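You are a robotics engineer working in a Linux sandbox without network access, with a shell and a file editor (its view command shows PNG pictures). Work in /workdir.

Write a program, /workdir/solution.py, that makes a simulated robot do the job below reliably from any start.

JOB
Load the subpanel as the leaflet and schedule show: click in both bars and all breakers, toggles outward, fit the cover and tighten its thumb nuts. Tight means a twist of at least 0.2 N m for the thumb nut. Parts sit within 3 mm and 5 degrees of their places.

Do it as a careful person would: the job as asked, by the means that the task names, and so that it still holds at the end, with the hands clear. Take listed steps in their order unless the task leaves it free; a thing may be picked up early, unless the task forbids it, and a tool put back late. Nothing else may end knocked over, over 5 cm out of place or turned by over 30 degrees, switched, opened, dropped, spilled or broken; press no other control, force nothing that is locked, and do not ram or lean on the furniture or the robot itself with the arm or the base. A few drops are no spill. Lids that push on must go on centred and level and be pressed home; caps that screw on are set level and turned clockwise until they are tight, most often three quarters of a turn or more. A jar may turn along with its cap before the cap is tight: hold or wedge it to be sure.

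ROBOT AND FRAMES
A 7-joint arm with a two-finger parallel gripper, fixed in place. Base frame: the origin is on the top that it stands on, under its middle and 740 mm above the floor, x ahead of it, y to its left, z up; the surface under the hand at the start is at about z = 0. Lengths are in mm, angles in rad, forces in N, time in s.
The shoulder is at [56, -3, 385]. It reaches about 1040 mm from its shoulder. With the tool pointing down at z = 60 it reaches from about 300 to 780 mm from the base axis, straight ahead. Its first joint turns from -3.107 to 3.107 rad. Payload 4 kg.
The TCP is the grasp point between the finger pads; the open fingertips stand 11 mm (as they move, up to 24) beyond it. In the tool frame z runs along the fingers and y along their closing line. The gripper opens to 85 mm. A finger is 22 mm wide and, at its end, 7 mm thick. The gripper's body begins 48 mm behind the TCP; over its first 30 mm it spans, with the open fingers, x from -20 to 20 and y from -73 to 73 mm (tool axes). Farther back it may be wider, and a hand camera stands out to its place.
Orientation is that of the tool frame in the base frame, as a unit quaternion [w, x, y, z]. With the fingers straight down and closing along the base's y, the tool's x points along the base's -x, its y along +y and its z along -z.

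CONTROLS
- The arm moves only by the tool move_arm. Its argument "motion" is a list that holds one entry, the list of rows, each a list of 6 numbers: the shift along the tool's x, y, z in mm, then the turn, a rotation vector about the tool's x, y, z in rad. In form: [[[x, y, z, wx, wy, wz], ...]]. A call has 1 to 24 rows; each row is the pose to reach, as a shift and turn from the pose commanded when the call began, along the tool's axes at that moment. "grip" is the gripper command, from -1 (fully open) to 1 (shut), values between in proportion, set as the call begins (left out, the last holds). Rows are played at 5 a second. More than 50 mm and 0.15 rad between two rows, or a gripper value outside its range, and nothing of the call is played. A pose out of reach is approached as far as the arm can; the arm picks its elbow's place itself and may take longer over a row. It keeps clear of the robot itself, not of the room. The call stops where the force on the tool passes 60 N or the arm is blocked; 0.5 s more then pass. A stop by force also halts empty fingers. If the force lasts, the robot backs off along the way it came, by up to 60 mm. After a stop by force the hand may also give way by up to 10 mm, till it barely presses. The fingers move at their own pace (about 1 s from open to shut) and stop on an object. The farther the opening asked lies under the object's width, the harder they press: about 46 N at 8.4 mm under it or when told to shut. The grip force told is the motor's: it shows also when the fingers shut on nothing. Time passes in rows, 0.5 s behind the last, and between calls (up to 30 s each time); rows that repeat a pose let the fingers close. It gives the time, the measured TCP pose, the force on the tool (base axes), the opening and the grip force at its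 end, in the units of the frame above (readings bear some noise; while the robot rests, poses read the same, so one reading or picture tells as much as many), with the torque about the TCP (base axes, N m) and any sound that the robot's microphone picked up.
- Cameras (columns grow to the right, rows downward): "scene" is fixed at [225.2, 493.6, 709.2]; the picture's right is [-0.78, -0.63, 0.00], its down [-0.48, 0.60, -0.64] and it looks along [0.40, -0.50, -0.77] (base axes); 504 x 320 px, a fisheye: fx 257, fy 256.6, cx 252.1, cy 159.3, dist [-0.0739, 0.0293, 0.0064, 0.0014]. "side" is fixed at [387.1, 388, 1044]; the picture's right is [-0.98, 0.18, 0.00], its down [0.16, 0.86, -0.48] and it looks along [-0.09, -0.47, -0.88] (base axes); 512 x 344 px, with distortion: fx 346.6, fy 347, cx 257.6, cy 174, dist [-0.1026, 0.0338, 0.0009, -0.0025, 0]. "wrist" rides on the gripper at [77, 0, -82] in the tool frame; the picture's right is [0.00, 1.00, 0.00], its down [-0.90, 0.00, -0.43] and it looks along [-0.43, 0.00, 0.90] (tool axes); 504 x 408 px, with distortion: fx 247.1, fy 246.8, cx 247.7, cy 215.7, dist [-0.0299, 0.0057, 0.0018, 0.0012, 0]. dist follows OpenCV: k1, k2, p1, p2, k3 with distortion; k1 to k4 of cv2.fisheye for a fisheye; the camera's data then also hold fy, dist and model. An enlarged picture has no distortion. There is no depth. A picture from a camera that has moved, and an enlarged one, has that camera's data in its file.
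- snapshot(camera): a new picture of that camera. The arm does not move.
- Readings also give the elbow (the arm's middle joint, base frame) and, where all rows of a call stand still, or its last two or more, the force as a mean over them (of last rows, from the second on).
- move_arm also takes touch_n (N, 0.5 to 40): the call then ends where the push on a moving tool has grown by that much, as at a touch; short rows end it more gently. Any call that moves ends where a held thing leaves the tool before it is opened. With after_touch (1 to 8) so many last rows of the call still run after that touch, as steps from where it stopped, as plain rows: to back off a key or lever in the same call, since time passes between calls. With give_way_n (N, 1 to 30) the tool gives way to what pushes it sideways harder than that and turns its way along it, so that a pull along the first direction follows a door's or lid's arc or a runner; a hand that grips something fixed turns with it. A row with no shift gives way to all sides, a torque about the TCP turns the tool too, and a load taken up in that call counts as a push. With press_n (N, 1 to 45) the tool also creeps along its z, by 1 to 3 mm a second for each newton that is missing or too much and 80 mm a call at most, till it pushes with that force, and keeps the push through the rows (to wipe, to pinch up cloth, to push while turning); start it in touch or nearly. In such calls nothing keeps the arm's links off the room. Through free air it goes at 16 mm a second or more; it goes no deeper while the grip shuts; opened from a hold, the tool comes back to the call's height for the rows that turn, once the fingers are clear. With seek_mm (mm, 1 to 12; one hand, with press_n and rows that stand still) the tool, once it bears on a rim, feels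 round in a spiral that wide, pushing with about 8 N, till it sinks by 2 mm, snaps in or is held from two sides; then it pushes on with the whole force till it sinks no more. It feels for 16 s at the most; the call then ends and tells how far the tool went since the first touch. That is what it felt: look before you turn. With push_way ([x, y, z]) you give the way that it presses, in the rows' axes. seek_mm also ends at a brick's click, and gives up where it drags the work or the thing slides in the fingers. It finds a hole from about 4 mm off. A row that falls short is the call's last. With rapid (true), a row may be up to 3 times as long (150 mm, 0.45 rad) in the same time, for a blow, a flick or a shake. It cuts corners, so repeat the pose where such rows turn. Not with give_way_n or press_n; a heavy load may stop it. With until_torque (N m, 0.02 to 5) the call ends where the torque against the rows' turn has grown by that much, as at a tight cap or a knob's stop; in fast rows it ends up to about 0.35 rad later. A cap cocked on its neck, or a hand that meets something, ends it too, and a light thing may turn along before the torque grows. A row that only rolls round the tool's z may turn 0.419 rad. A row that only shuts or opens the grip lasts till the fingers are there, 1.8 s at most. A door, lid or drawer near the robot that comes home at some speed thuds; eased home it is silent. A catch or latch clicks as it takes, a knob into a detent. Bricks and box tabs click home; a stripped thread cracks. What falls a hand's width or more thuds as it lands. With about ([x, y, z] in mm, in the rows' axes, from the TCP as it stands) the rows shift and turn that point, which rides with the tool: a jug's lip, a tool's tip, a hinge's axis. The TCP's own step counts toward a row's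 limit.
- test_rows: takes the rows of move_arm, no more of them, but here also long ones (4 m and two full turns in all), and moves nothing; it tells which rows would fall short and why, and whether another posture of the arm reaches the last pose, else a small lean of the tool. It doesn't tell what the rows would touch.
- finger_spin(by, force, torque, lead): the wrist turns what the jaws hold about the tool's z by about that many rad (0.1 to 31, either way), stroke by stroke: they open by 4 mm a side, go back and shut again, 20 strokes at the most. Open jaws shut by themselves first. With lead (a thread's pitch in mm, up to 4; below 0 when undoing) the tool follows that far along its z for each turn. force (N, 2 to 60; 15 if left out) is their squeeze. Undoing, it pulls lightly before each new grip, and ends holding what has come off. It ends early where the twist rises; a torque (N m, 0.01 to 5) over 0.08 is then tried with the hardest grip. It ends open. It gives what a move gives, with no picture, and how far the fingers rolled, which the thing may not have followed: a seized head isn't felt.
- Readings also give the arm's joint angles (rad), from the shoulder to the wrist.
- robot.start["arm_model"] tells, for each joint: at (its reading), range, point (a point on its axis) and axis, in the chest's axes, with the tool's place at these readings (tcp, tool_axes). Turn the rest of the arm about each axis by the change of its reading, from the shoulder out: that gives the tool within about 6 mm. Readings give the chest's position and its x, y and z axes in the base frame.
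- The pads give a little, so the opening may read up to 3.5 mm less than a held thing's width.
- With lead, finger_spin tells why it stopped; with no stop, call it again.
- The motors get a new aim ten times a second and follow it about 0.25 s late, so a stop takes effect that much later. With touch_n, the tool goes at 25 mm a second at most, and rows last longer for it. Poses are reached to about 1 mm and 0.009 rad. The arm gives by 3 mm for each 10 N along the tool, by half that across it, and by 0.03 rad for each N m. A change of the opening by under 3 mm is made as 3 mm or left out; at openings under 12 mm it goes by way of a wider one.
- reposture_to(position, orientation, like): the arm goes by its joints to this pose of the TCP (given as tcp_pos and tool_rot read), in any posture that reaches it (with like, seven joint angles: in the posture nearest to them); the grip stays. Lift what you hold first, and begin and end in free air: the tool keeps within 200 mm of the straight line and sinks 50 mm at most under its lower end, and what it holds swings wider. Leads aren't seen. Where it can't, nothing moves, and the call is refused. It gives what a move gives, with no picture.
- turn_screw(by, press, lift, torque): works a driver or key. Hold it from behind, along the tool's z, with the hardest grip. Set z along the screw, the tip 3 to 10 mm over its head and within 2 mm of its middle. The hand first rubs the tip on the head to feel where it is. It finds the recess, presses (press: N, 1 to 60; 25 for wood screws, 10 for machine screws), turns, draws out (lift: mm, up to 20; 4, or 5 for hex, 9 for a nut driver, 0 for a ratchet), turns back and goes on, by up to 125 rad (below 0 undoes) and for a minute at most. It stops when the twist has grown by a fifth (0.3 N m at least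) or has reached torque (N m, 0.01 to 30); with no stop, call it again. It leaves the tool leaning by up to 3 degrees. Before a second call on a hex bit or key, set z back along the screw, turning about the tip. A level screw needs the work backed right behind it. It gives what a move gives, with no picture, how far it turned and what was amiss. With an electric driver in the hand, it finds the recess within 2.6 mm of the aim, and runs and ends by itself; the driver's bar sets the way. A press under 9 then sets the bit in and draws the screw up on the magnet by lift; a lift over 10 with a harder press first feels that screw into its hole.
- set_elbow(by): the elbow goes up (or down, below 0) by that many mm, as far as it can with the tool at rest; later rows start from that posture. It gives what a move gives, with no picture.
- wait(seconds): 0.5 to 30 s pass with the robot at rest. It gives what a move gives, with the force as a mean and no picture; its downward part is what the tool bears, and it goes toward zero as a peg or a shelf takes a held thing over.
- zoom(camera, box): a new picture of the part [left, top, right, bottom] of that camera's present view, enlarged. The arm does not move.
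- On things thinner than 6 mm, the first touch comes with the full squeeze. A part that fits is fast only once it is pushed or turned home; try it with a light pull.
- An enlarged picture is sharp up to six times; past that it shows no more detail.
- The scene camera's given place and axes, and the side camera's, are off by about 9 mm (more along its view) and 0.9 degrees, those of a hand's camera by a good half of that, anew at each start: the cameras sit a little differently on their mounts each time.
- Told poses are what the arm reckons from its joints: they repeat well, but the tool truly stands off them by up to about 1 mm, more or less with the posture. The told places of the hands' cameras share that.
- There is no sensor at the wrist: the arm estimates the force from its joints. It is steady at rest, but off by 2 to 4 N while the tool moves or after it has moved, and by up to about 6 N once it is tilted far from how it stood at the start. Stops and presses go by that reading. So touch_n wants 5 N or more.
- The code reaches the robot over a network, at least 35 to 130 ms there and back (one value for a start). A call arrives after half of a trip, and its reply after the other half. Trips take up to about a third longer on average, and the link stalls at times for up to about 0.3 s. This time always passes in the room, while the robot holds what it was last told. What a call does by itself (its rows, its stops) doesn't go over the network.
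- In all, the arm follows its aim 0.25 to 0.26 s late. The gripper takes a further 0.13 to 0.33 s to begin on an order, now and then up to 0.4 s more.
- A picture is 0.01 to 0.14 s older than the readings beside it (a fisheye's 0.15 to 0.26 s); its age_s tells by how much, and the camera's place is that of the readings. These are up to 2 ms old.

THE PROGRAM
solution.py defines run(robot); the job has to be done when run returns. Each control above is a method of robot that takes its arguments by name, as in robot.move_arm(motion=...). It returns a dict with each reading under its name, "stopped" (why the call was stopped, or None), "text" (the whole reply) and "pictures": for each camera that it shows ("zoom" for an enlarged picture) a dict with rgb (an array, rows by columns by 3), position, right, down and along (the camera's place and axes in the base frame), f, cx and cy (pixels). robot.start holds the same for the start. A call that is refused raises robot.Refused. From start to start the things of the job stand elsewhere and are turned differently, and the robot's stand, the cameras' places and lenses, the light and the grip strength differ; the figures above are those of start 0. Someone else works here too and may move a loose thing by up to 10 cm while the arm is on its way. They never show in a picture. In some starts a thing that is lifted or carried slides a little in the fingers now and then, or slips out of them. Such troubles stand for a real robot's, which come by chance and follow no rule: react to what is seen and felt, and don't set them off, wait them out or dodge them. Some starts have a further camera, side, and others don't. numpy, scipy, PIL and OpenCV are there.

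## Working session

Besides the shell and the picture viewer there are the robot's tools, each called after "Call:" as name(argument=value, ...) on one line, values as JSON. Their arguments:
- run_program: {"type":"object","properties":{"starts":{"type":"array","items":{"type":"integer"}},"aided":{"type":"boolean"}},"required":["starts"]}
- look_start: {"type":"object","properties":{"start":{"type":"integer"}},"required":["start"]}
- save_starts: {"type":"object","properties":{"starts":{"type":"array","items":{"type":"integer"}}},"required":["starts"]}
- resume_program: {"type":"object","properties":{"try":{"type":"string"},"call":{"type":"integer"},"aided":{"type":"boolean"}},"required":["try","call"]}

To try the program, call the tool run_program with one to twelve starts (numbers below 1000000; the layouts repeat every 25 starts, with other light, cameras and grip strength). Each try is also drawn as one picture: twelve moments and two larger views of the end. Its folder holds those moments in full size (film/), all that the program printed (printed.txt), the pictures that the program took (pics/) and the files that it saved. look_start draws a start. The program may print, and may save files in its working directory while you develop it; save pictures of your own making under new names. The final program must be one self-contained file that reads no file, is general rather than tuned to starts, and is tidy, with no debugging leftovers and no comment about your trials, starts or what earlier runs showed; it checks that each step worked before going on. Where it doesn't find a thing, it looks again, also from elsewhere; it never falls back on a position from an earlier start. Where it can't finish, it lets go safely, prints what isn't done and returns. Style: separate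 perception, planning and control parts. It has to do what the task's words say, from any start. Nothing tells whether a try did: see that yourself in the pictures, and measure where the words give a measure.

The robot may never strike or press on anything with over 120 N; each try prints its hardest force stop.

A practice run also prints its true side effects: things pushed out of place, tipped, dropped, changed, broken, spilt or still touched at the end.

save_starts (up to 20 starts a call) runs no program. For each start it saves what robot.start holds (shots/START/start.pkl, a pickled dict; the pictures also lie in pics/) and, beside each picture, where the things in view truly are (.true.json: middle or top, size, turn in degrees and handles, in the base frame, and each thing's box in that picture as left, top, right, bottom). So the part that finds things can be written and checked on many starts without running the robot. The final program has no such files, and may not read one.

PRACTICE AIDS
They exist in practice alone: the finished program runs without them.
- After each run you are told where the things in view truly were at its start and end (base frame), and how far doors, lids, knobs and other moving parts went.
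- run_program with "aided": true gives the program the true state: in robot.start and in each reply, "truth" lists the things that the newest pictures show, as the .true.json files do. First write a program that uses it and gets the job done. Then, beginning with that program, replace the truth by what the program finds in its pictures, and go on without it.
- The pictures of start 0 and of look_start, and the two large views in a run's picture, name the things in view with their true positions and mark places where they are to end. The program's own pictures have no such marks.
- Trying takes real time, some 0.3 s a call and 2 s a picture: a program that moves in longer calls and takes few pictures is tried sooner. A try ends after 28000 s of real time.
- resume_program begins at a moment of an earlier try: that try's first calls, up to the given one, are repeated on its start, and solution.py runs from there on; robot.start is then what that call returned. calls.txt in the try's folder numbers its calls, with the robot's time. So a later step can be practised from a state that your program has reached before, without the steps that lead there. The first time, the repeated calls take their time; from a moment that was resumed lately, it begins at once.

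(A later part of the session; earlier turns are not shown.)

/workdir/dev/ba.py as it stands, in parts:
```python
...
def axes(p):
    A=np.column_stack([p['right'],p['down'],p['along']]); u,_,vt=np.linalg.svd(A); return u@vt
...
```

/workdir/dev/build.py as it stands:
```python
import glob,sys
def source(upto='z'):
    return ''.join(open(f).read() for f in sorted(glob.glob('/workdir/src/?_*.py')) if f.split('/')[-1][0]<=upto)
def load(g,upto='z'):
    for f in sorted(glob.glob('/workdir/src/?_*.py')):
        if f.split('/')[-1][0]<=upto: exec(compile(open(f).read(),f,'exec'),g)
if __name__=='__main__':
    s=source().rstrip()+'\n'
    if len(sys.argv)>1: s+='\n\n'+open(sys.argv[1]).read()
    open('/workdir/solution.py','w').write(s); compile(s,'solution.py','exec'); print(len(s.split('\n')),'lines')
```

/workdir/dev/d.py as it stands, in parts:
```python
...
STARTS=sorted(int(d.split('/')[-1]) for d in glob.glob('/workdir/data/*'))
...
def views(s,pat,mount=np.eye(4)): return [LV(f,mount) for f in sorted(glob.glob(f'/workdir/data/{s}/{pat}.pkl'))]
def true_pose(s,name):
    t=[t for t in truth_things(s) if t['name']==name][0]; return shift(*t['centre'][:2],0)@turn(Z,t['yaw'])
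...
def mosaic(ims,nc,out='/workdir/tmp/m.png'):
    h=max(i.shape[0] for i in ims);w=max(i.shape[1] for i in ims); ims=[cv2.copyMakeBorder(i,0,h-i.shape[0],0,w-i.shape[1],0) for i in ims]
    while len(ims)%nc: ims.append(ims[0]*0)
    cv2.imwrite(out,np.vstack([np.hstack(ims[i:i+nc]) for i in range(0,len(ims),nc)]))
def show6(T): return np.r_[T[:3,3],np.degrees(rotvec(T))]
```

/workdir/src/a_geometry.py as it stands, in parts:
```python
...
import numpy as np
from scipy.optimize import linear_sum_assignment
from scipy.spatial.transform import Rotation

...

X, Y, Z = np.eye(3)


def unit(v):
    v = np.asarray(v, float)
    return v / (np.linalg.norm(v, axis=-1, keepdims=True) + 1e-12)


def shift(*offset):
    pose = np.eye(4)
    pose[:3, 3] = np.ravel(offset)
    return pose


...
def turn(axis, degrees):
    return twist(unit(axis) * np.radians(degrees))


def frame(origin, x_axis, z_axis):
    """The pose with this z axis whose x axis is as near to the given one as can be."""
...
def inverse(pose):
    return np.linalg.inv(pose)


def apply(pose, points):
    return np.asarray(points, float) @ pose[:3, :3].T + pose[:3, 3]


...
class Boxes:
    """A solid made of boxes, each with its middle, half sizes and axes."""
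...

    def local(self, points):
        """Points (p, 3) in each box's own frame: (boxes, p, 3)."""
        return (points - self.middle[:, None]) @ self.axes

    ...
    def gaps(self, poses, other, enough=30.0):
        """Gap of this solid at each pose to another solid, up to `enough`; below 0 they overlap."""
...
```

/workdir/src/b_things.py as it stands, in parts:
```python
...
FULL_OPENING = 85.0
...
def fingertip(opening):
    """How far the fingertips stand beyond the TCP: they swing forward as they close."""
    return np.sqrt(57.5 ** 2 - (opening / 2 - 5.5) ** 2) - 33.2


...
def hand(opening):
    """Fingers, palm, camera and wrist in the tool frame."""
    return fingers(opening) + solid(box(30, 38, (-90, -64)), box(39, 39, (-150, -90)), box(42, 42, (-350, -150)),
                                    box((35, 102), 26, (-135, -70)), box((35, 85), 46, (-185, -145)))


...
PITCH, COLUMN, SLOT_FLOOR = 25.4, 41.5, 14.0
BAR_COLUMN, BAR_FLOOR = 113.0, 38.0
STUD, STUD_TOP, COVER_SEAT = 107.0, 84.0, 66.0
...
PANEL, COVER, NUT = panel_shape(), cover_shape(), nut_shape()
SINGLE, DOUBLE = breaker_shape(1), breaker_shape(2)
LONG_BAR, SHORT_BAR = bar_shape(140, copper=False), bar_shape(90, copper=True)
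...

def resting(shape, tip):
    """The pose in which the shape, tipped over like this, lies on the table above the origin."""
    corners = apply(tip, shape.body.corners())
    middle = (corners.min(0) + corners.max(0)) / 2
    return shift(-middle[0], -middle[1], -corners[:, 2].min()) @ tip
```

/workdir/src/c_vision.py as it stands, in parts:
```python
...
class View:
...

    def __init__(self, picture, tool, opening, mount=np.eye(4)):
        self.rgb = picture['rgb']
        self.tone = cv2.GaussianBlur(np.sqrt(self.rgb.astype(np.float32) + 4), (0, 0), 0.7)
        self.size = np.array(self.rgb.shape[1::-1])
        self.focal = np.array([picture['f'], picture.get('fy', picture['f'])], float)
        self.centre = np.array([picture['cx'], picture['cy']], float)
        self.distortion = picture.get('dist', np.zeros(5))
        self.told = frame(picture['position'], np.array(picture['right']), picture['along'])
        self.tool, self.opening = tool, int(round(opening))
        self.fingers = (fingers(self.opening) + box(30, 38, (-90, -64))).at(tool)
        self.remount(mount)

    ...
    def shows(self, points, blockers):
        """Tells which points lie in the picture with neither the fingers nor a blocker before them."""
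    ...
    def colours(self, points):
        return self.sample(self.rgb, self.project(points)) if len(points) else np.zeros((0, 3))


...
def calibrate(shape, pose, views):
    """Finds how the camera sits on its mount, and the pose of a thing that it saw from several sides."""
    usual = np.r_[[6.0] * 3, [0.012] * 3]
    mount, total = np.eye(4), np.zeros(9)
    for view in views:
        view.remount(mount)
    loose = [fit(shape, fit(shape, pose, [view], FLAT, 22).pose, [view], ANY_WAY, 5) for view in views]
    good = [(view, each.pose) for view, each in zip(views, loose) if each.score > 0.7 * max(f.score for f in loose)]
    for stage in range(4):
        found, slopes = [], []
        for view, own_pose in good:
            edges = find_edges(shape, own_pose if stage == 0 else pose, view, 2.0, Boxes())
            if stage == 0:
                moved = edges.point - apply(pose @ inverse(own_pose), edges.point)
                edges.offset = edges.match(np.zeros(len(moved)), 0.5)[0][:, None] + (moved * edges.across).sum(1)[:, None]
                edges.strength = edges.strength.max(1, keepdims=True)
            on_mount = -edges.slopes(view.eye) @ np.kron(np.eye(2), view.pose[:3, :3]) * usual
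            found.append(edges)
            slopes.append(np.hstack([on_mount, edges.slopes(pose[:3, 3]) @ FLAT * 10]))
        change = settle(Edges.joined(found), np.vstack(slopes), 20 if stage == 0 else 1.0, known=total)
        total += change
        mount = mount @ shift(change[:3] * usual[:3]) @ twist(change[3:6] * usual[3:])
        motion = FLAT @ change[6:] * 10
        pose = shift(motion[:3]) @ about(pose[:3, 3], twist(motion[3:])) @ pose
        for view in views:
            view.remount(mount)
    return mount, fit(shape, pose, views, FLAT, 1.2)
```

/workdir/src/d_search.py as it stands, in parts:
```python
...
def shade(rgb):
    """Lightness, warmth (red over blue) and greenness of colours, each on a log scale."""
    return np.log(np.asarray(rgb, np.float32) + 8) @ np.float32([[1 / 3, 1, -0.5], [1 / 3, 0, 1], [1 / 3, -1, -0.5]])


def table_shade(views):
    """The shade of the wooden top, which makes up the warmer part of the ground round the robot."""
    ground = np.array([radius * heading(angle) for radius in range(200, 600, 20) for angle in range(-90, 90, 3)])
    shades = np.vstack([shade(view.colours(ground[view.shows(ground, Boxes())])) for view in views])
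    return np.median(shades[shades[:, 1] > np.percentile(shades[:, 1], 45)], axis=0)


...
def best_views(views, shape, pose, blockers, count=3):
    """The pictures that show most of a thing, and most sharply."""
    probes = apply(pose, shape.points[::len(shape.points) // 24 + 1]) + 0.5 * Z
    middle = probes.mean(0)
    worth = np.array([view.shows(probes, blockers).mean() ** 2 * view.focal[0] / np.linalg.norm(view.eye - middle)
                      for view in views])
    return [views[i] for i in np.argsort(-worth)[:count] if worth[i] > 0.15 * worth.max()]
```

```bash
cd /workdir && cat > dev/t1.py <<'E'
from d import *
M=pickle.load(open('tmp/cal.pkl','rb')); m,T=M[22]
print(show6(m),show6(T),show6(true_pose(22,'subpanel')))
for v in views(22,'r?',m)+views(22,'p?',m):
    f=fit(PANEL,T,[v],FLAT,25); print(round(f.score,2),round(f.seen,2),show6(inverse(T)@f.pose))
for f in ('r3','z3'):
    p=pickle.load(open(f'data/22/{f}.pkl','rb')); t=p['truth']; t=t if isinstance(t,list) else t['things']; print([(x['name'],x['centre'],x['yaw']) for x in t if x['name'] in('subpanel','ground fault breaker')])
print([(x['name'],x['centre']) for x in truth_things(22) if x['name'] in('subpanel','ground fault breaker')])
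E
python dev/t1.py; ls runs; ls runs/015*
```

```text
[-0.17 -3.31  1.29 -0.02  0.05  0.35] [292.38 195.94   0.     0.     0.   -88.12] [292. 195.   0.   0.   0. -88.]
0.0 0.0 [0. 0. 0. 0. 0. 0.]
0.0 0.0 [0. 0. 0. 0. 0. 0.]
0.79 0.01 [ 4.95 -0.02  0.    0.    0.   -0.15]
0.58 0.37 [-0.42  0.33  0.    0.    0.   -0.01]
0.54 0.66 [-0.48 -0.36  0.    0.    0.    0.05]
0.52 0.47 [-1.18 -0.48  0.    0.    0.    0.06]
0.52 0.06 [-3.4   5.84  0.    0.    0.   -1.54]
0.59 0.71 [-0.14  0.36  0.    0.    0.    0.04]
0.59 0.69 [0.37 0.08 0.   0.   0.   0.02]
0.6 0.7 [ 0.03 -0.53  0.    0.    0.    0.03]
0.6 0.65 [ 0.42 -0.26  0.    0.    0.    0.02]
[('subpanel', [292.0, 195.0, 42.0], -88.0), ('ground fault breaker', [64.0, 310.0, 12.0], -9.0), ('ground fault breaker', [103.0, 455.0, 12.0], 171.0)]
[('subpanel', [292.0, 195.0, 42.0], -88.0), ('ground fault breaker', [64.0, 310.0, 12.0], -9.0), ('ground fault breaker', [103.0, 455.0, 12.0], 171.0)]
[('subpanel', [292.0, 195.0, 42.0]), ('ground fault breaker', [64.0, 310.0, 12.0]), ('ground fault breaker', [103.0, 455.0, 12.0])]
003_start8
004_start8
005_start8
006_start8
007_start8
008_start8
009_start8
010_start8
011_start8
012_start8
013_start8
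014_start0
014_start13
014_start4
015_start1
015_start11
015_start15
015_start18
015_start2
015_start20
015_start22
015_start3
015_start5
015_start6
015_start7
015_start8
runs/015_start1:
calls.txt
film
film.png
log.txt
p0.pkl
p0.png
p1.pkl
p1.png
p2.pkl
p2.png
p3.pkl
p3.png
pics
printed.txt
r0.pkl
r0.png
r1.pkl
r1.png
r2.pkl
r2.png
r3.pkl
r3.png
r4.pkl
r4.png
r5.pkl
r5.png
r6.pkl
r6.png
solution.py
z0.pkl
z0.png
z1.pkl
z1.png
z2.pkl
z2.png
z3.pkl
z3.png

runs/015_start11:
calls.txt
film
film.png
log.txt
p0.pkl
p0.png
p1.pkl
p1.png
p2.pkl
p2.png
p3.pkl
p3.png
pics
printed.txt
r0.pkl
r0.png
r1.pkl
r1.png
r2.pkl
r2.png
r3.pkl
r3.png
r4.pkl
r4.png
r5.pkl
r5.png
r6.pkl
r6.png
solution.py
z0.pkl
z0.png
z1.pkl
z1.png
z2.pkl
z2.png
z3.pkl
z3.png

runs/015_start15:
calls.txt
film
film.png
log.txt
p0.pkl
p0.png
p1.pkl
p1.png
p2.pkl
p2.png
p3.pkl
p3.png
pics
printed.txt
r0.pkl
r0.png
r1.pkl
r1.png
r2.pkl
r2.png
r3.pkl
r3.png
r4.pkl
r4.png
r5.pkl
r5.png
r6.pkl
r6.png
solution.py
z0.pkl
z0.png
z1.pkl
z1.png
z2.pkl
z2.png
z3.pkl
z3.png

runs/015_start18:
calls.txt
film
film.png
log.txt
p0.pkl
p0.png
p1.pkl
p1.png
p2.pkl
p2.png
p3.pkl
p3.png
pics
printed.txt
r0.pkl
r0.png
r1.pkl
r1.png
r2.pkl
r2.png
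r3.pkl
r3.png
r4.pkl
r4.png
r5.pkl
r5.png
r6.pkl
r6.png
solution.py
z0.pkl
z0.png
z1.pkl
z1.png
z2.pkl
z2.png
z3.pkl
z3.png

runs/015_start2:
calls.txt
film
film.png
log.txt
p0.pkl
p0.png
p1.pkl
p1.png
p2.pkl
p2.png
p3.pkl
p3.png
pics
printed.txt
r0.pkl
r0.png
r1.pkl
r1.png
r2.pkl
r2.png
r3.pkl
r3.png
r4.pkl
r4.png
r5.pkl
r5.png
r6.pkl
r6.png
solution.py
z0.pkl
z0.png
z1.pkl
z1.png
z2.pkl
z2.png
z3.pkl
z3.png

runs/015_start20:
calls.txt
film
film.png
log.txt
p0.pkl
p0.png
p1.pkl
p1.png
p2.pkl
p2.png
p3.pkl
p3.png
pics
printed.txt
r0.pkl
r0.png
r1.pkl
r1.png
r2.pkl
r2.png
r3.pkl
r3.png
r4.pkl
r4.png
r5.pkl
r5.png
r6.pkl
r6.png
solution.py
z0.pkl
z0.png
z1.pkl
z1.png
z2.pkl
z2.png
z3.pkl
z3.png

runs/015_start22:
calls.txt
film
film.png
log.txt
p0.pkl
p0.png
p1.pkl
p1.png
p2.pkl
p2.png
p3.pkl
p3.png
pics
printed.txt
r0.pkl
r0.png
r1.pkl
r1.png
r2.pkl
r2.png
r3.pkl
r3.png
r4.pkl
r4.png
r5.pkl
r5.png
r6.pkl
r6.png
solution.py
z0.pkl
z0.png
z1.pkl
z1.png
z2.pkl
z2.png
z3.pkl
z3.png

runs/015_start3:
calls.txt
film
film.png
log.txt
p0.pkl
p0.png
p1.pkl
p1.png
p2.pkl
p2.png
p3.pkl
p3.png
pics
printed.txt
r0.pkl
r0.png
r1.pkl
r1.png
r2.pkl
r2.png
r3.pkl
r3.png
r4.pkl
r4.png
r5.pkl
r5.png
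r6.pkl
r6.png
solution.py
z0.pkl
z0.png
z1.pkl
z1.png
z2.pkl
z2.png
z3.pkl
z3.png

runs/015_start5:
calls.txt
film
film.png
log.txt
p0.pkl
p0.png
p1.pkl
p1.png
p2.pkl
p2.png
p3.pkl
p3.png
pics
printed.txt
r0.pkl
r0.png
r1.pkl
r1.png
r2.pkl
r2.png
r3.pkl
r3.png
r4.pkl
r4.png
r5.pkl
r5.png
r6.pkl
r6.png
solution.py
z0.pkl
z0.png
z1.pkl
z1.png
z2.pkl
z2.png
z3.pkl
z3.png

runs/015_start6:
calls.txt
film
film.png
log.txt
p0.pkl
p0.png
p1.pkl
p1.png
p2.pkl
p2.png
p3.pkl
p3.png
pics
printed.txt
r0.pkl
r0.png
r1.pkl
r1.png
r2.pkl
r2.png
r3.pkl
r3.png
r4.pkl
r4.png
r5.pkl
r5.png
r6.pkl
r6.png
solution.py
z0.pkl
z0.png
z1.pkl
z1.png
z2.pkl
z2.png
z3.pkl
z3.png

runs/015_start7:
calls.txt
film
film.png
log.txt
p0.pkl
p0.png
p1.pkl
p1.png
p2.pkl
p2.png
p3.pkl
p3.png
pics
printed.txt
r0.pkl
r0.png
r1.pkl
r1.png
r2.pkl
r2.png
r3.pkl
r3.png
r4.pkl
r4.png
r5.pkl
r5.png
r6.pkl
r6.png
solution.py
z0.pkl
z0.png
z1.pkl
z1.png
z2.pkl
z2.png
z3.pkl
z3.png

runs/015_start8:
calls.txt
film
film.png
log.txt
p0.pkl
p0.png
p1.pkl
p1.png
p2.pkl
p2.png
p3.pkl
p3.png
pics
printed.txt
r0.pkl
r0.png
r1.pkl
r1.png
r2.pkl
r2.png
r3.pkl
r3.png
r4.pkl
r4.png
r5.pkl
r5.png
r6.pkl
r6.png
solution.py
z0.pkl
z0.png
z1.pkl
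z1.png
z2.pkl
z2.png
z3.pkl
z3.png
```

```bash
cd /workdir && cat > dev/t_id.py <<'E'
from d import *
M=pickle.load(open('tmp/cal.pkl','rb')); OUT=pickle.load(open('tmp/small.pkl','rb'))
def faces(B,n=3,share=.6):
    P=[];N=[]
    for m,h,A in zip(B.middle,B.half,B.axes):
        for k,s in itertools.product(range(3),(-1,1)):
            for a,b in itertools.product(np.linspace(-share,share,n),repeat=2):
                P.append(m+s*(h[k]+.1)*A[:,k]+a*h[k-1]*A[:,k-1]+b*h[k-2]*A[:,k-2]);N.append(s*A[:,k])
    return np.array(P),np.array(N)
def sh(S,B,pose,V,up,share=.6):
    P,N=faces(B.at(pose),3,share); out=[]
    for v in V:
        ok=((unit(v.eye-P)*N).sum(1)>.4)&(N[:,2]>up); ok[ok]=v.shows(P[ok],S.body.at(pose)); out.append(shade(v.colours(P[ok])))
    out=np.vstack(out); return np.median(out,0) if len(out) else np.full(3,np.nan)
R={}
for s in STARTS:
    m,T=M[s]; V=views(s,'r?',m); tab=table_shade(V); G={}
    for name,n,sc,pose in OUT[s]:
        if 'breaker' not in name: continue
        S=SINGLE if n[0]=='S' else DOUBLE; W=best_views(V,S,pose,Boxes())
        t=sh(S,S.body[3:4],pose,W,-.5,.4)-tab; b=sh(S,S.body[1:3],pose,W,.5)-tab
        G.setdefault((name,tuple(np.round(apply(pose,S.middle)/25))),[]).append((np.hypot(t[1]-b[1],2*(t[2]-b[2]))+.5*abs(t[0]-b[0]),sc,b,t))
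    for (name,_),g in G.items():
        g.sort(key=lambda o:-o[0]); R.setdefault(name,[]).append(np.r_[g[0][2],g[0][3],g[0][3]-g[0][2],g[0][1]-g[-1][1]])
for n,c in R.items():
    print(n,len(c))
    for q in(2,50,98): print('   ',np.nanpercentile(c,q,axis=0))
E
python dev/t_id.py; ls runs/007_start8 | tr '\n' ' '; ls runs/008_start8 | tr '\n' ' '
```

```text
dryer breaker 13
    [-0.75 -0.38 -0.05 -0.5  -0.43  0.22  0.03 -0.15  0.26  0.  ]
    [-0.53 -0.33 -0.04 -0.38 -0.37  0.26  0.12 -0.05  0.3   0.03]
    [-0.39 -0.27 -0.03 -0.21 -0.27  0.32  0.39  0.04  0.36  0.07]
fifteen amp breaker 44
    [-0.7  -0.37 -0.05 -0.69 -0.92 -0.13 -0.06 -0.66 -0.09 -0.02]
    [-0.56 -0.3  -0.04 -0.33 -0.8  -0.12  0.21 -0.49 -0.08  0.03]
    [-0.27 -0.24 -0.03  0.15  0.08 -0.01  0.68  0.38  0.03  0.06]
ground fault breaker 29
    [ 0.3  -0.31 -0.02 -0.84 -0.3  -0.03 -1.3  -0.05 -0.02 -0.05]
    [ 0.5  -0.24 -0.02 -0.43  0.07  0.01 -0.93  0.31  0.03 -0.02]
    [ 0.6  -0.19 -0.01  0.01  0.22  0.04 -0.29  0.45  0.06  0.03]
twenty amp breaker 45
    [-0.01 -0.35 -0.05 -0.56 -0.05 -0.36 -0.68  0.22 -0.32 -0.02]
    [ 0.14 -0.32 -0.04 -0.31  0.41 -0.33 -0.45  0.74 -0.29  0.02]
    [ 0.25 -0.25 -0.03  0.01  0.58 -0.04 -0.23  0.87  0.02  0.05]
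arc fault breaker 30
    [ 0.32 -0.33 -0.03 -0.76 -0.49 -0.3  -1.33 -0.23 -0.28 -0.05]
    [ 0.49 -0.25 -0.02 -0.29 -0.39 -0.25 -0.76 -0.14 -0.23  0.01]
    [ 0.65 -0.19 -0.01  0.33  0.21  0.04  0.01  0.48  0.05  0.04]
range breaker 12
    [-0.18 -0.35 -0.06 -0.27 -0.31 -0.12 -0.43 -0.37 -0.08  0.  ]
    [ 0.1  -0.31 -0.04 -0.18  0.63 -0.08 -0.32  0.97 -0.04  0.03]
    [ 0.23  0.07 -0.04  0.06  0.87 -0.04  0.24  1.16  0.02  0.08]
b0.pkl b0.png b0_0.pkl b0_0.png b0_1.pkl b0_1.png b0_2.pkl b0_2.png b0_3.pkl b0_3.png b1.pkl b1.png b1_0.pkl b1_0.png b1_1.pkl b1_1.png b1_2.pkl b1_2.png b1_3.pkl b1_3.png b2.pkl b2.png b2_0.pkl b2_0.png b2_1.pkl b2_1.png b2_2.pkl b2_2.png b2_3.pkl b2_3.png b3.pkl b3.png b3_0.pkl b3_0.png b3_1.pkl b3_1.png b3_2.pkl b3_2.png b3_3.pkl b3_3.png b4.pkl b4.png b4_0.pkl b4_0.png b4_1.pkl b4_1.png b4_2.pkl b4_2.png b4_3.pkl b4_3.png b6.pkl b6.png b6_0.pkl b6_0.png b6_1.pkl b6_1.png b6_2.pkl b6_2.png b6_3.pkl b6_3.png c0.pkl c0.png c0_0.pkl c0_0.png c0_1.pkl c0_1.png c0_2.pkl c0_2.png c0_3.pkl c0_3.png c0_4.pkl c0_4.png c1.pkl c1.png c1_0.pkl c1_0.png c1_1.pkl c1_1.png c1_2.pkl c1_2.png c1_3.pkl c1_3.png c1_4.pkl c1_4.png c2.pkl c2.png c2_0.pkl c2_0.png c2_1.pkl c2_1.png c2_2.pkl c2_2.png c2_3.pkl c2_3.png c2_4.pkl c2_4.png c3.pkl c3.png c3_0.pkl c3_0.png c3_1.pkl c3_1.png c3_2.pkl c3_2.png c3_3.pkl c3_3.png c3_4.pkl c3_4.png c4.pkl c4.png c4_0.pkl c4_0.png c4_1.pkl c4_1.png c4_2.pkl c4_2.png c4_3.pkl c4_3.png c4_4.pkl c4_4.png calls.txt film film.png pics printed.txt solution.py above.pkl above.png after.pkl after.png afterz.pkl afterz.png calls.txt film film.png held.pkl held.png held2.pkl held2.png in.pkl in.png op0.pkl op0.png op14.pkl op14.png op26.pkl op26.png op42.pkl op42.png op60.pkl op60.png op85.pkl op85.png pics printed.txt solution.py 
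```

```bash
cd /workdir && cat > dev/t1.py <<'E'
from d import *
import os
ims=[]
for f in sorted(glob.glob('runs/007_start8/c[1-3]_?.png')):
    im=cv2.imread(f); im=cv2.resize(im,None,fx=.75,fy=.75,interpolation=cv2.INTER_AREA); cv2.putText(im,os.path.basename(f),(5,20),0,.6,(0,0,255),2); ims.append(im)
mosaic(ims,5)
E
python dev/t1.py; cat runs/007_start8/solution.py | head -40
```

```text
import sys; sys.path.insert(0,'/workdir/dev')
from lib import *
def run(robot):
    a=Arm(robot)
    def view(tag,C,eye,up,zooms=(),snap=True):
        p,R=a.look(np.array(C,float),np.array(eye,float),up=up)
        q=best_q(p,R)
        if q is None: print('no ik',tag); return
        try: a.repost(p,R,q)
        except robot.Refused as e: print('refused',e); return
        p0,r0=a.pos,a.rot
        a.take(robot.wait(seconds=1))
        pic=a.snap(tag=tag)
        print(tag,a.pos-p0,np.degrees(Rot.from_matrix(a.rot@r0.T).as_rotvec()),a.rot.T@(pic['position']-a.pos),a.rot.T@pic['along']*100)
        for n,(P,s) in enumerate(zooms): a.zoom_at(pic,P,s,tag=f'{tag}_{n}')
    B=[284,457,34]
    Z=[(B,130),([370,407,25],130),([200,503,12],130),([350,561,12],130)]
    view('b0',[300,470,0],[300,470,300],(-1,0,0),Z)
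    view('b1',[300,470,0],[300,470,300],(0,1,0),Z)
    view('b2',[300,470,0],[300,470,300],(1,0,0),Z)
    view('b3',B,[140,457,230],(0,0,-1),Z)
    view('b4',B,[284,290,230],(0,0,-1),Z)
    view('b5',B,[284,620,230],(0,0,1),Z)
    view('b6',B,[420,457,250],(0,0,-1),Z)
    Z=[([254,-234,9],400),([254,-334,9],200),([254,-134,9],200),([503,-310,7],130),([469,-1,7],200)]
    view('c0',[330,-234,0],[330,-234,330],(-1,0,0),Z)
    view('c1',[330,-234,0],[330,-400,280],(0,0,-1),Z)
    view('c2',[330,-234,0],[330,-100,280],(0,0,-1),Z)
    view('c3',[400,-234,0],[200,-234,280],(0,0,-1),Z)
    view('c4',[400,-234,0],[470,-234,300],(0,0,1),Z)
```

View /workdir/tmp/m.png

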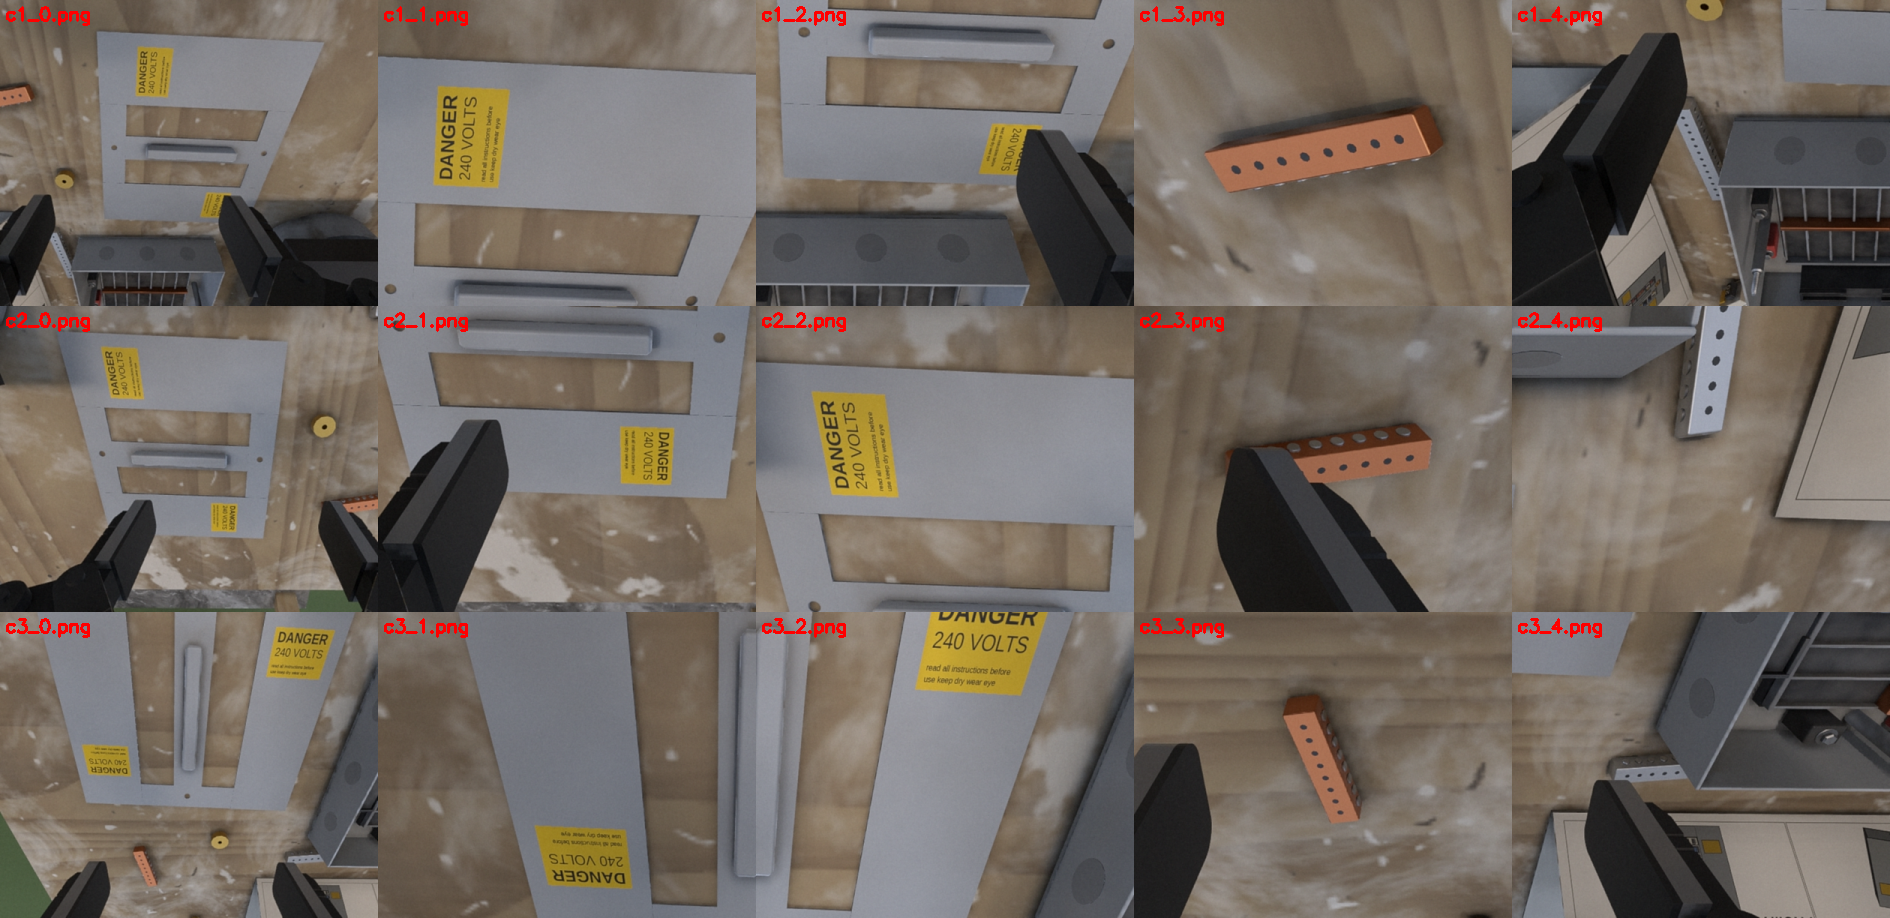

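```bash
cd /workdir && python - <<'E'
p='src/a_geometry.py'; s=open(p).read()
s=s.replace("from scipy.optimize import linear_sum_assignment\n","from scipy.sparse.csgraph import dijkstra\n")
s=s.replace("X, Y, Z = np.eye(3)\n","X, Y, Z = np.eye(3)\nSAME = np.eye(4)\n")
s=s.replace('''    def local(self, points):''','''    def faces(self, share):
        """Nine points on the middle part of each face, and the face's normal at each."""
        spots = np.array([np.roll([side, a, b], axis) for axis in range(3) for side in (-1, 1)
                          for a in (-share, 0, share) for b in (-share, 0, share)])
        normals = np.trunc(spots) @ self.axes.transpose(0, 2, 1)
        points = self.middle[:, None] + (spots * self.half[:, None]) @ self.axes.transpose(0, 2, 1) + 0.2 * normals
        return points.reshape(-1, 3), normals.reshape(-1, 3)

    def local(self, points):''')
open(p,'w').write(s)
p='src/c_vision.py'; s=open(p).read()
s=s.replace("mount=np.eye(4))","mount=SAME)").replace("mount, total = np.eye(4), np.zeros(9)","mount, total = SAME, np.zeros(9)")
open(p,'w').write(s)
p='src/b_things.py'; s=open(p).read()
i=s.index("def resting(shape, tip):")
s=s[:i]+'''def resting(shape, tip):
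    """The pose in which the shape, tipped over like this, lies on the table above the origin."""
    corners = apply(tip, shape.body.corners())
    middle = (corners.min(0) + corners.max(0)) / 2
    return shift(-middle[0], -middle[1], -corners[:, 2].min()) @ tip


@dataclass(eq=False)
class Grip:
    pose: np.ndarray        # of the tool, in the part's frame
    width: float
    drawback: float = 0.0

    @property
    def opening(self):
        """How far the fingers stand open to come to the part and to leave it."""
        return int(min(self.width + 12, FULL_OPENING))


def pinches(closing, width, toward_hand, tip, drawback=0.0):
    """The two grips, one for each side of the camera, that put the fingertips' middle at `tip`."""
    return [Grip(frame(tip + fingertip(width) * toward_hand, side * np.cross(closing, toward_hand), -toward_hand),
                 width, drawback) for side in (1, -1)]


def breaker_grips(shape):
    """By the ends of the raised block, which fits into the panel, or else by the body."""
    half, grips = shape.high[1], []
    for angle in [0, *range(-135, -14, 15), *range(15, 136, 15), -8, 8, -22, 22]:
        side, sin, cos = np.sign(angle), abs(np.sin(np.radians(angle))), np.cos(np.radians(angle))
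        deep = max(3.5 - half + 11 * abs(cos), half - 25)
        across = side * deep * min(1, abs(angle) / 30)
        if abs(angle) <= 105:
            high = 45.7 + 11 * sin + max(0, -cos) * (half - deep)
            grips += pinches(X, 42, side * sin * Y + cos * Z, across * Y + high * Z, 0.5 * sin * abs(cos))
        if angle % 15 == 0:
            grips += pinches(X, 76, side * sin * Y + cos * Z, across * Y + 26 * Z, 0.8)
            grips += pinches(Y, 2 * half, side * sin * X + cos * Z, 12 * side * sin * X + (26 + 10 * cos) * Z, 0.8)
    return grips


def bar_grips():
    """By the sides, which fits into the holder, or by top and bottom; near the middle."""
    grips = []
    for angle, along in itertools.product((-60, -45, -30, -15, 0, 15, 30, 45, 60), (-16, 0, 16)):
        sin, cos = np.sin(np.radians(angle)), np.cos(np.radians(angle))
        rise, drawback = 11 * abs(sin), 0.6 * sin ** 2 + abs(along) / 40
        grips += pinches(X, 14, sin * Y + cos * Z, (along - 4 * sin) * Y + (4.5 + rise) * Z, drawback)
        for side in (-1, 1):
            tip = (along - 4 * sin) * Y + side * (rise - 4.5) * X + 9 * Z
            grips += pinches(Z, 18, sin * Y + side * cos * X, tip, drawback)
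    return grips


def tilted_grips(width, height, tilts, yaws):
    """Grips from above across x, the fingertips' lowest corner at this height."""
    grips = []
    for tilt, yaw in itertools.product(tilts, yaws):
        sin, cos, spin = np.sin(np.radians(tilt)), np.cos(np.radians(tilt)), turn(Z, yaw)
        tip = -4 * sin * Y + (height + 11 * abs(sin)) * Z
        grips += pinches(apply(spin, X), width, apply(spin, sin * Y + cos * Z), apply(spin, tip), 2 * sin ** 2)
    return grips


@dataclass(eq=False)
class Model:
    """A shape of part: the ways it can lie (upright first), be gripped, and be turned in its place."""
    shape: Shape
    tips: list
    grips: list
    yaws: tuple = (0,)

    @property
    def rests(self):
        return [resting(self.shape, tip) for tip in self.tips]


BREAKER_TIPS = [SAME, turn(X, 90), turn(X, -90), turn(Y, 90), turn(Y, -90)]
BAR_TIPS = [SAME, turn(Y, 90), turn(X, 90), turn(X, -90), turn(Y, 180)]
ONE_POLE, TWO_POLE = (Model(shape, BREAKER_TIPS, breaker_grips(shape)) for shape in (SINGLE, DOUBLE))
LONG, SHORT = (Model(shape, BAR_TIPS, bar_grips(), (0, 180)) for shape in (LONG_BAR, SHORT_BAR))
PLATE = Model(COVER, [SAME], tilted_grips(16, 4.5, range(-40, 41, 10), [0]), (0, 180))
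KNOB = Model(NUT, [SAME], tilted_grips(25, 2.5, range(-40, 41, 10), range(0, 180, 30)), range(0, 360, 30))
BREAKERS, BARS = (ONE_POLE, TWO_POLE), (LONG, SHORT)


@dataclass(eq=False)
class Kind:
    """A kind of part. Breakers differ in how light the body is against the table, and in the
    toggle's shade against the body."""
    name: str
    model: Model
    lightness: float = None
    toggle: tuple = None


DRYER = Kind('dryer breaker', TWO_POLE, -0.55, (0.12, -0.05, 0.3))
RANGE = Kind('range breaker', TWO_POLE, 0.13, (-0.32, 0.97, -0.04))
FIFTEEN = Kind('15 A breaker', ONE_POLE, -0.55, (0.21, -0.49, -0.08))
TWENTY = Kind('20 A breaker', ONE_POLE, 0.13, (-0.45, 0.74, -0.29))
GROUND_FAULT = Kind('ground fault breaker', ONE_POLE, 0.5, (-1.3, 0.0, 0.0))
ARC_FAULT = Kind('arc fault breaker', ONE_POLE, 0.5, (-0.76, -0.14, -0.23))
NEUTRAL_BAR, GROUND_BAR = Kind('neutral bar', LONG), Kind('ground bar', SHORT)
PANEL_COVER, THUMB_NUT = Kind('cover', PLATE), Kind('thumb nut', KNOB)
KINDS = [DRYER, RANGE, FIFTEEN, TWENTY, GROUND_FAULT, ARC_FAULT, NEUTRAL_BAR, GROUND_BAR, PANEL_COVER, THUMB_NUT]


@dataclass(eq=False)
class Place:
    """Where a part belongs, in the panel's frame."""
    kind: Kind
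    pose: np.ndarray
    where: str


def column(name, side, kinds):
    """The places of one column of the schedule, from the lugs to the front, toggles outward."""
    places, edge = [], 3.5 * PITCH
    for number, kind in enumerate(kinds, 1):
        width = PITCH * (2 if kind.model is TWO_POLE else 1)
        pose = shift(side * COLUMN, edge - width / 2, SLOT_FLOOR) @ turn(Z, 90 - 90 * side)
        places.append(Place(kind, pose, f'{name} column, place {number}'))
        edge -= width
    return places


# In the leaflet's order.
PLACES = [Place(NEUTRAL_BAR, shift(-BAR_COLUMN, 0, BAR_FLOOR), 'left holder'),
          Place(GROUND_BAR, shift(BAR_COLUMN, 0, BAR_FLOOR), 'right holder'),
          *column('left', -1, [DRYER, FIFTEEN, GROUND_FAULT, FIFTEEN, FIFTEEN, GROUND_FAULT]),
          *column('right', 1, [TWENTY, ARC_FAULT, TWENTY, RANGE, ARC_FAULT, TWENTY]),
          Place(PANEL_COVER, shift(0, 0, COVER_SEAT), 'on the studs'),
          Place(THUMB_NUT, shift(0, STUD, COVER_SEAT + 2), 'back stud'),
          Place(THUMB_NUT, shift(0, -STUD, COVER_SEAT + 2), 'front stud')]


'''
open(p,'w').write(s)
E
cat > dev/t1.py <<'E'
from d import *
for n,m in(('S',ONE_POLE),('D',TWO_POLE),('L',LONG),('G',SHORT),('C',PLATE),('N',KNOB)):
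    bad=[]
    for g in m.grips:
        gap=hand(int(g.width)+3).gaps(g.pose,m.shape.body)[0]
        if gap<1.2: bad.append((g.width,np.round(-g.pose[:3,2],2).tolist(),round(gap,1)))
    print(n,len(m.grips),len(bad),bad[:12])
E
python dev/t1.py
```

```text
S 114 42 [(np.float64(24.799999999999997), [0.0, 0.0, 1.0], np.float64(1.1)), (np.float64(24.799999999999997), [0.0, 0.0, 1.0], np.float64(1.1)), (np.float64(24.799999999999997), [-0.71, -0.0, -0.71], np.float64(1.1)), (np.float64(24.799999999999997), [-0.71, -0.0, -0.71], np.float64(1.1)), (np.float64(24.799999999999997), [-0.87, -0.0, -0.5], np.float64(1.1)), (np.float64(24.799999999999997), [-0.87, -0.0, -0.5], np.float64(1.1)), (42, [-0.0, -0.97, -0.26], np.float64(0.7)), (42, [-0.0, -0.97, -0.26], np.float64(0.7)), (np.float64(24.799999999999997), [-0.97, -0.0, -0.26], np.float64(1.1)), (np.float64(24.799999999999997), [-0.97, -0.0, -0.26], np.float64(1.1)), (np.float64(24.799999999999997), [-1.0, 0.0, 0.0], np.float64(1.1)), (np.float64(24.799999999999997), [-1.0, 0.0, 0.0], np.float64(1.1))]
D 114 4 [(42, [-0.0, -0.97, -0.26], np.float64(0.7)), (42, [-0.0, -0.97, -0.26], np.float64(0.7)), (42, [0.0, 0.97, -0.26], np.float64(0.7)), (42, [0.0, 0.97, -0.26], np.float64(0.7))]
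L 162 0 []
G 162 0 []
C 18 0 []
N 108 0 []
```

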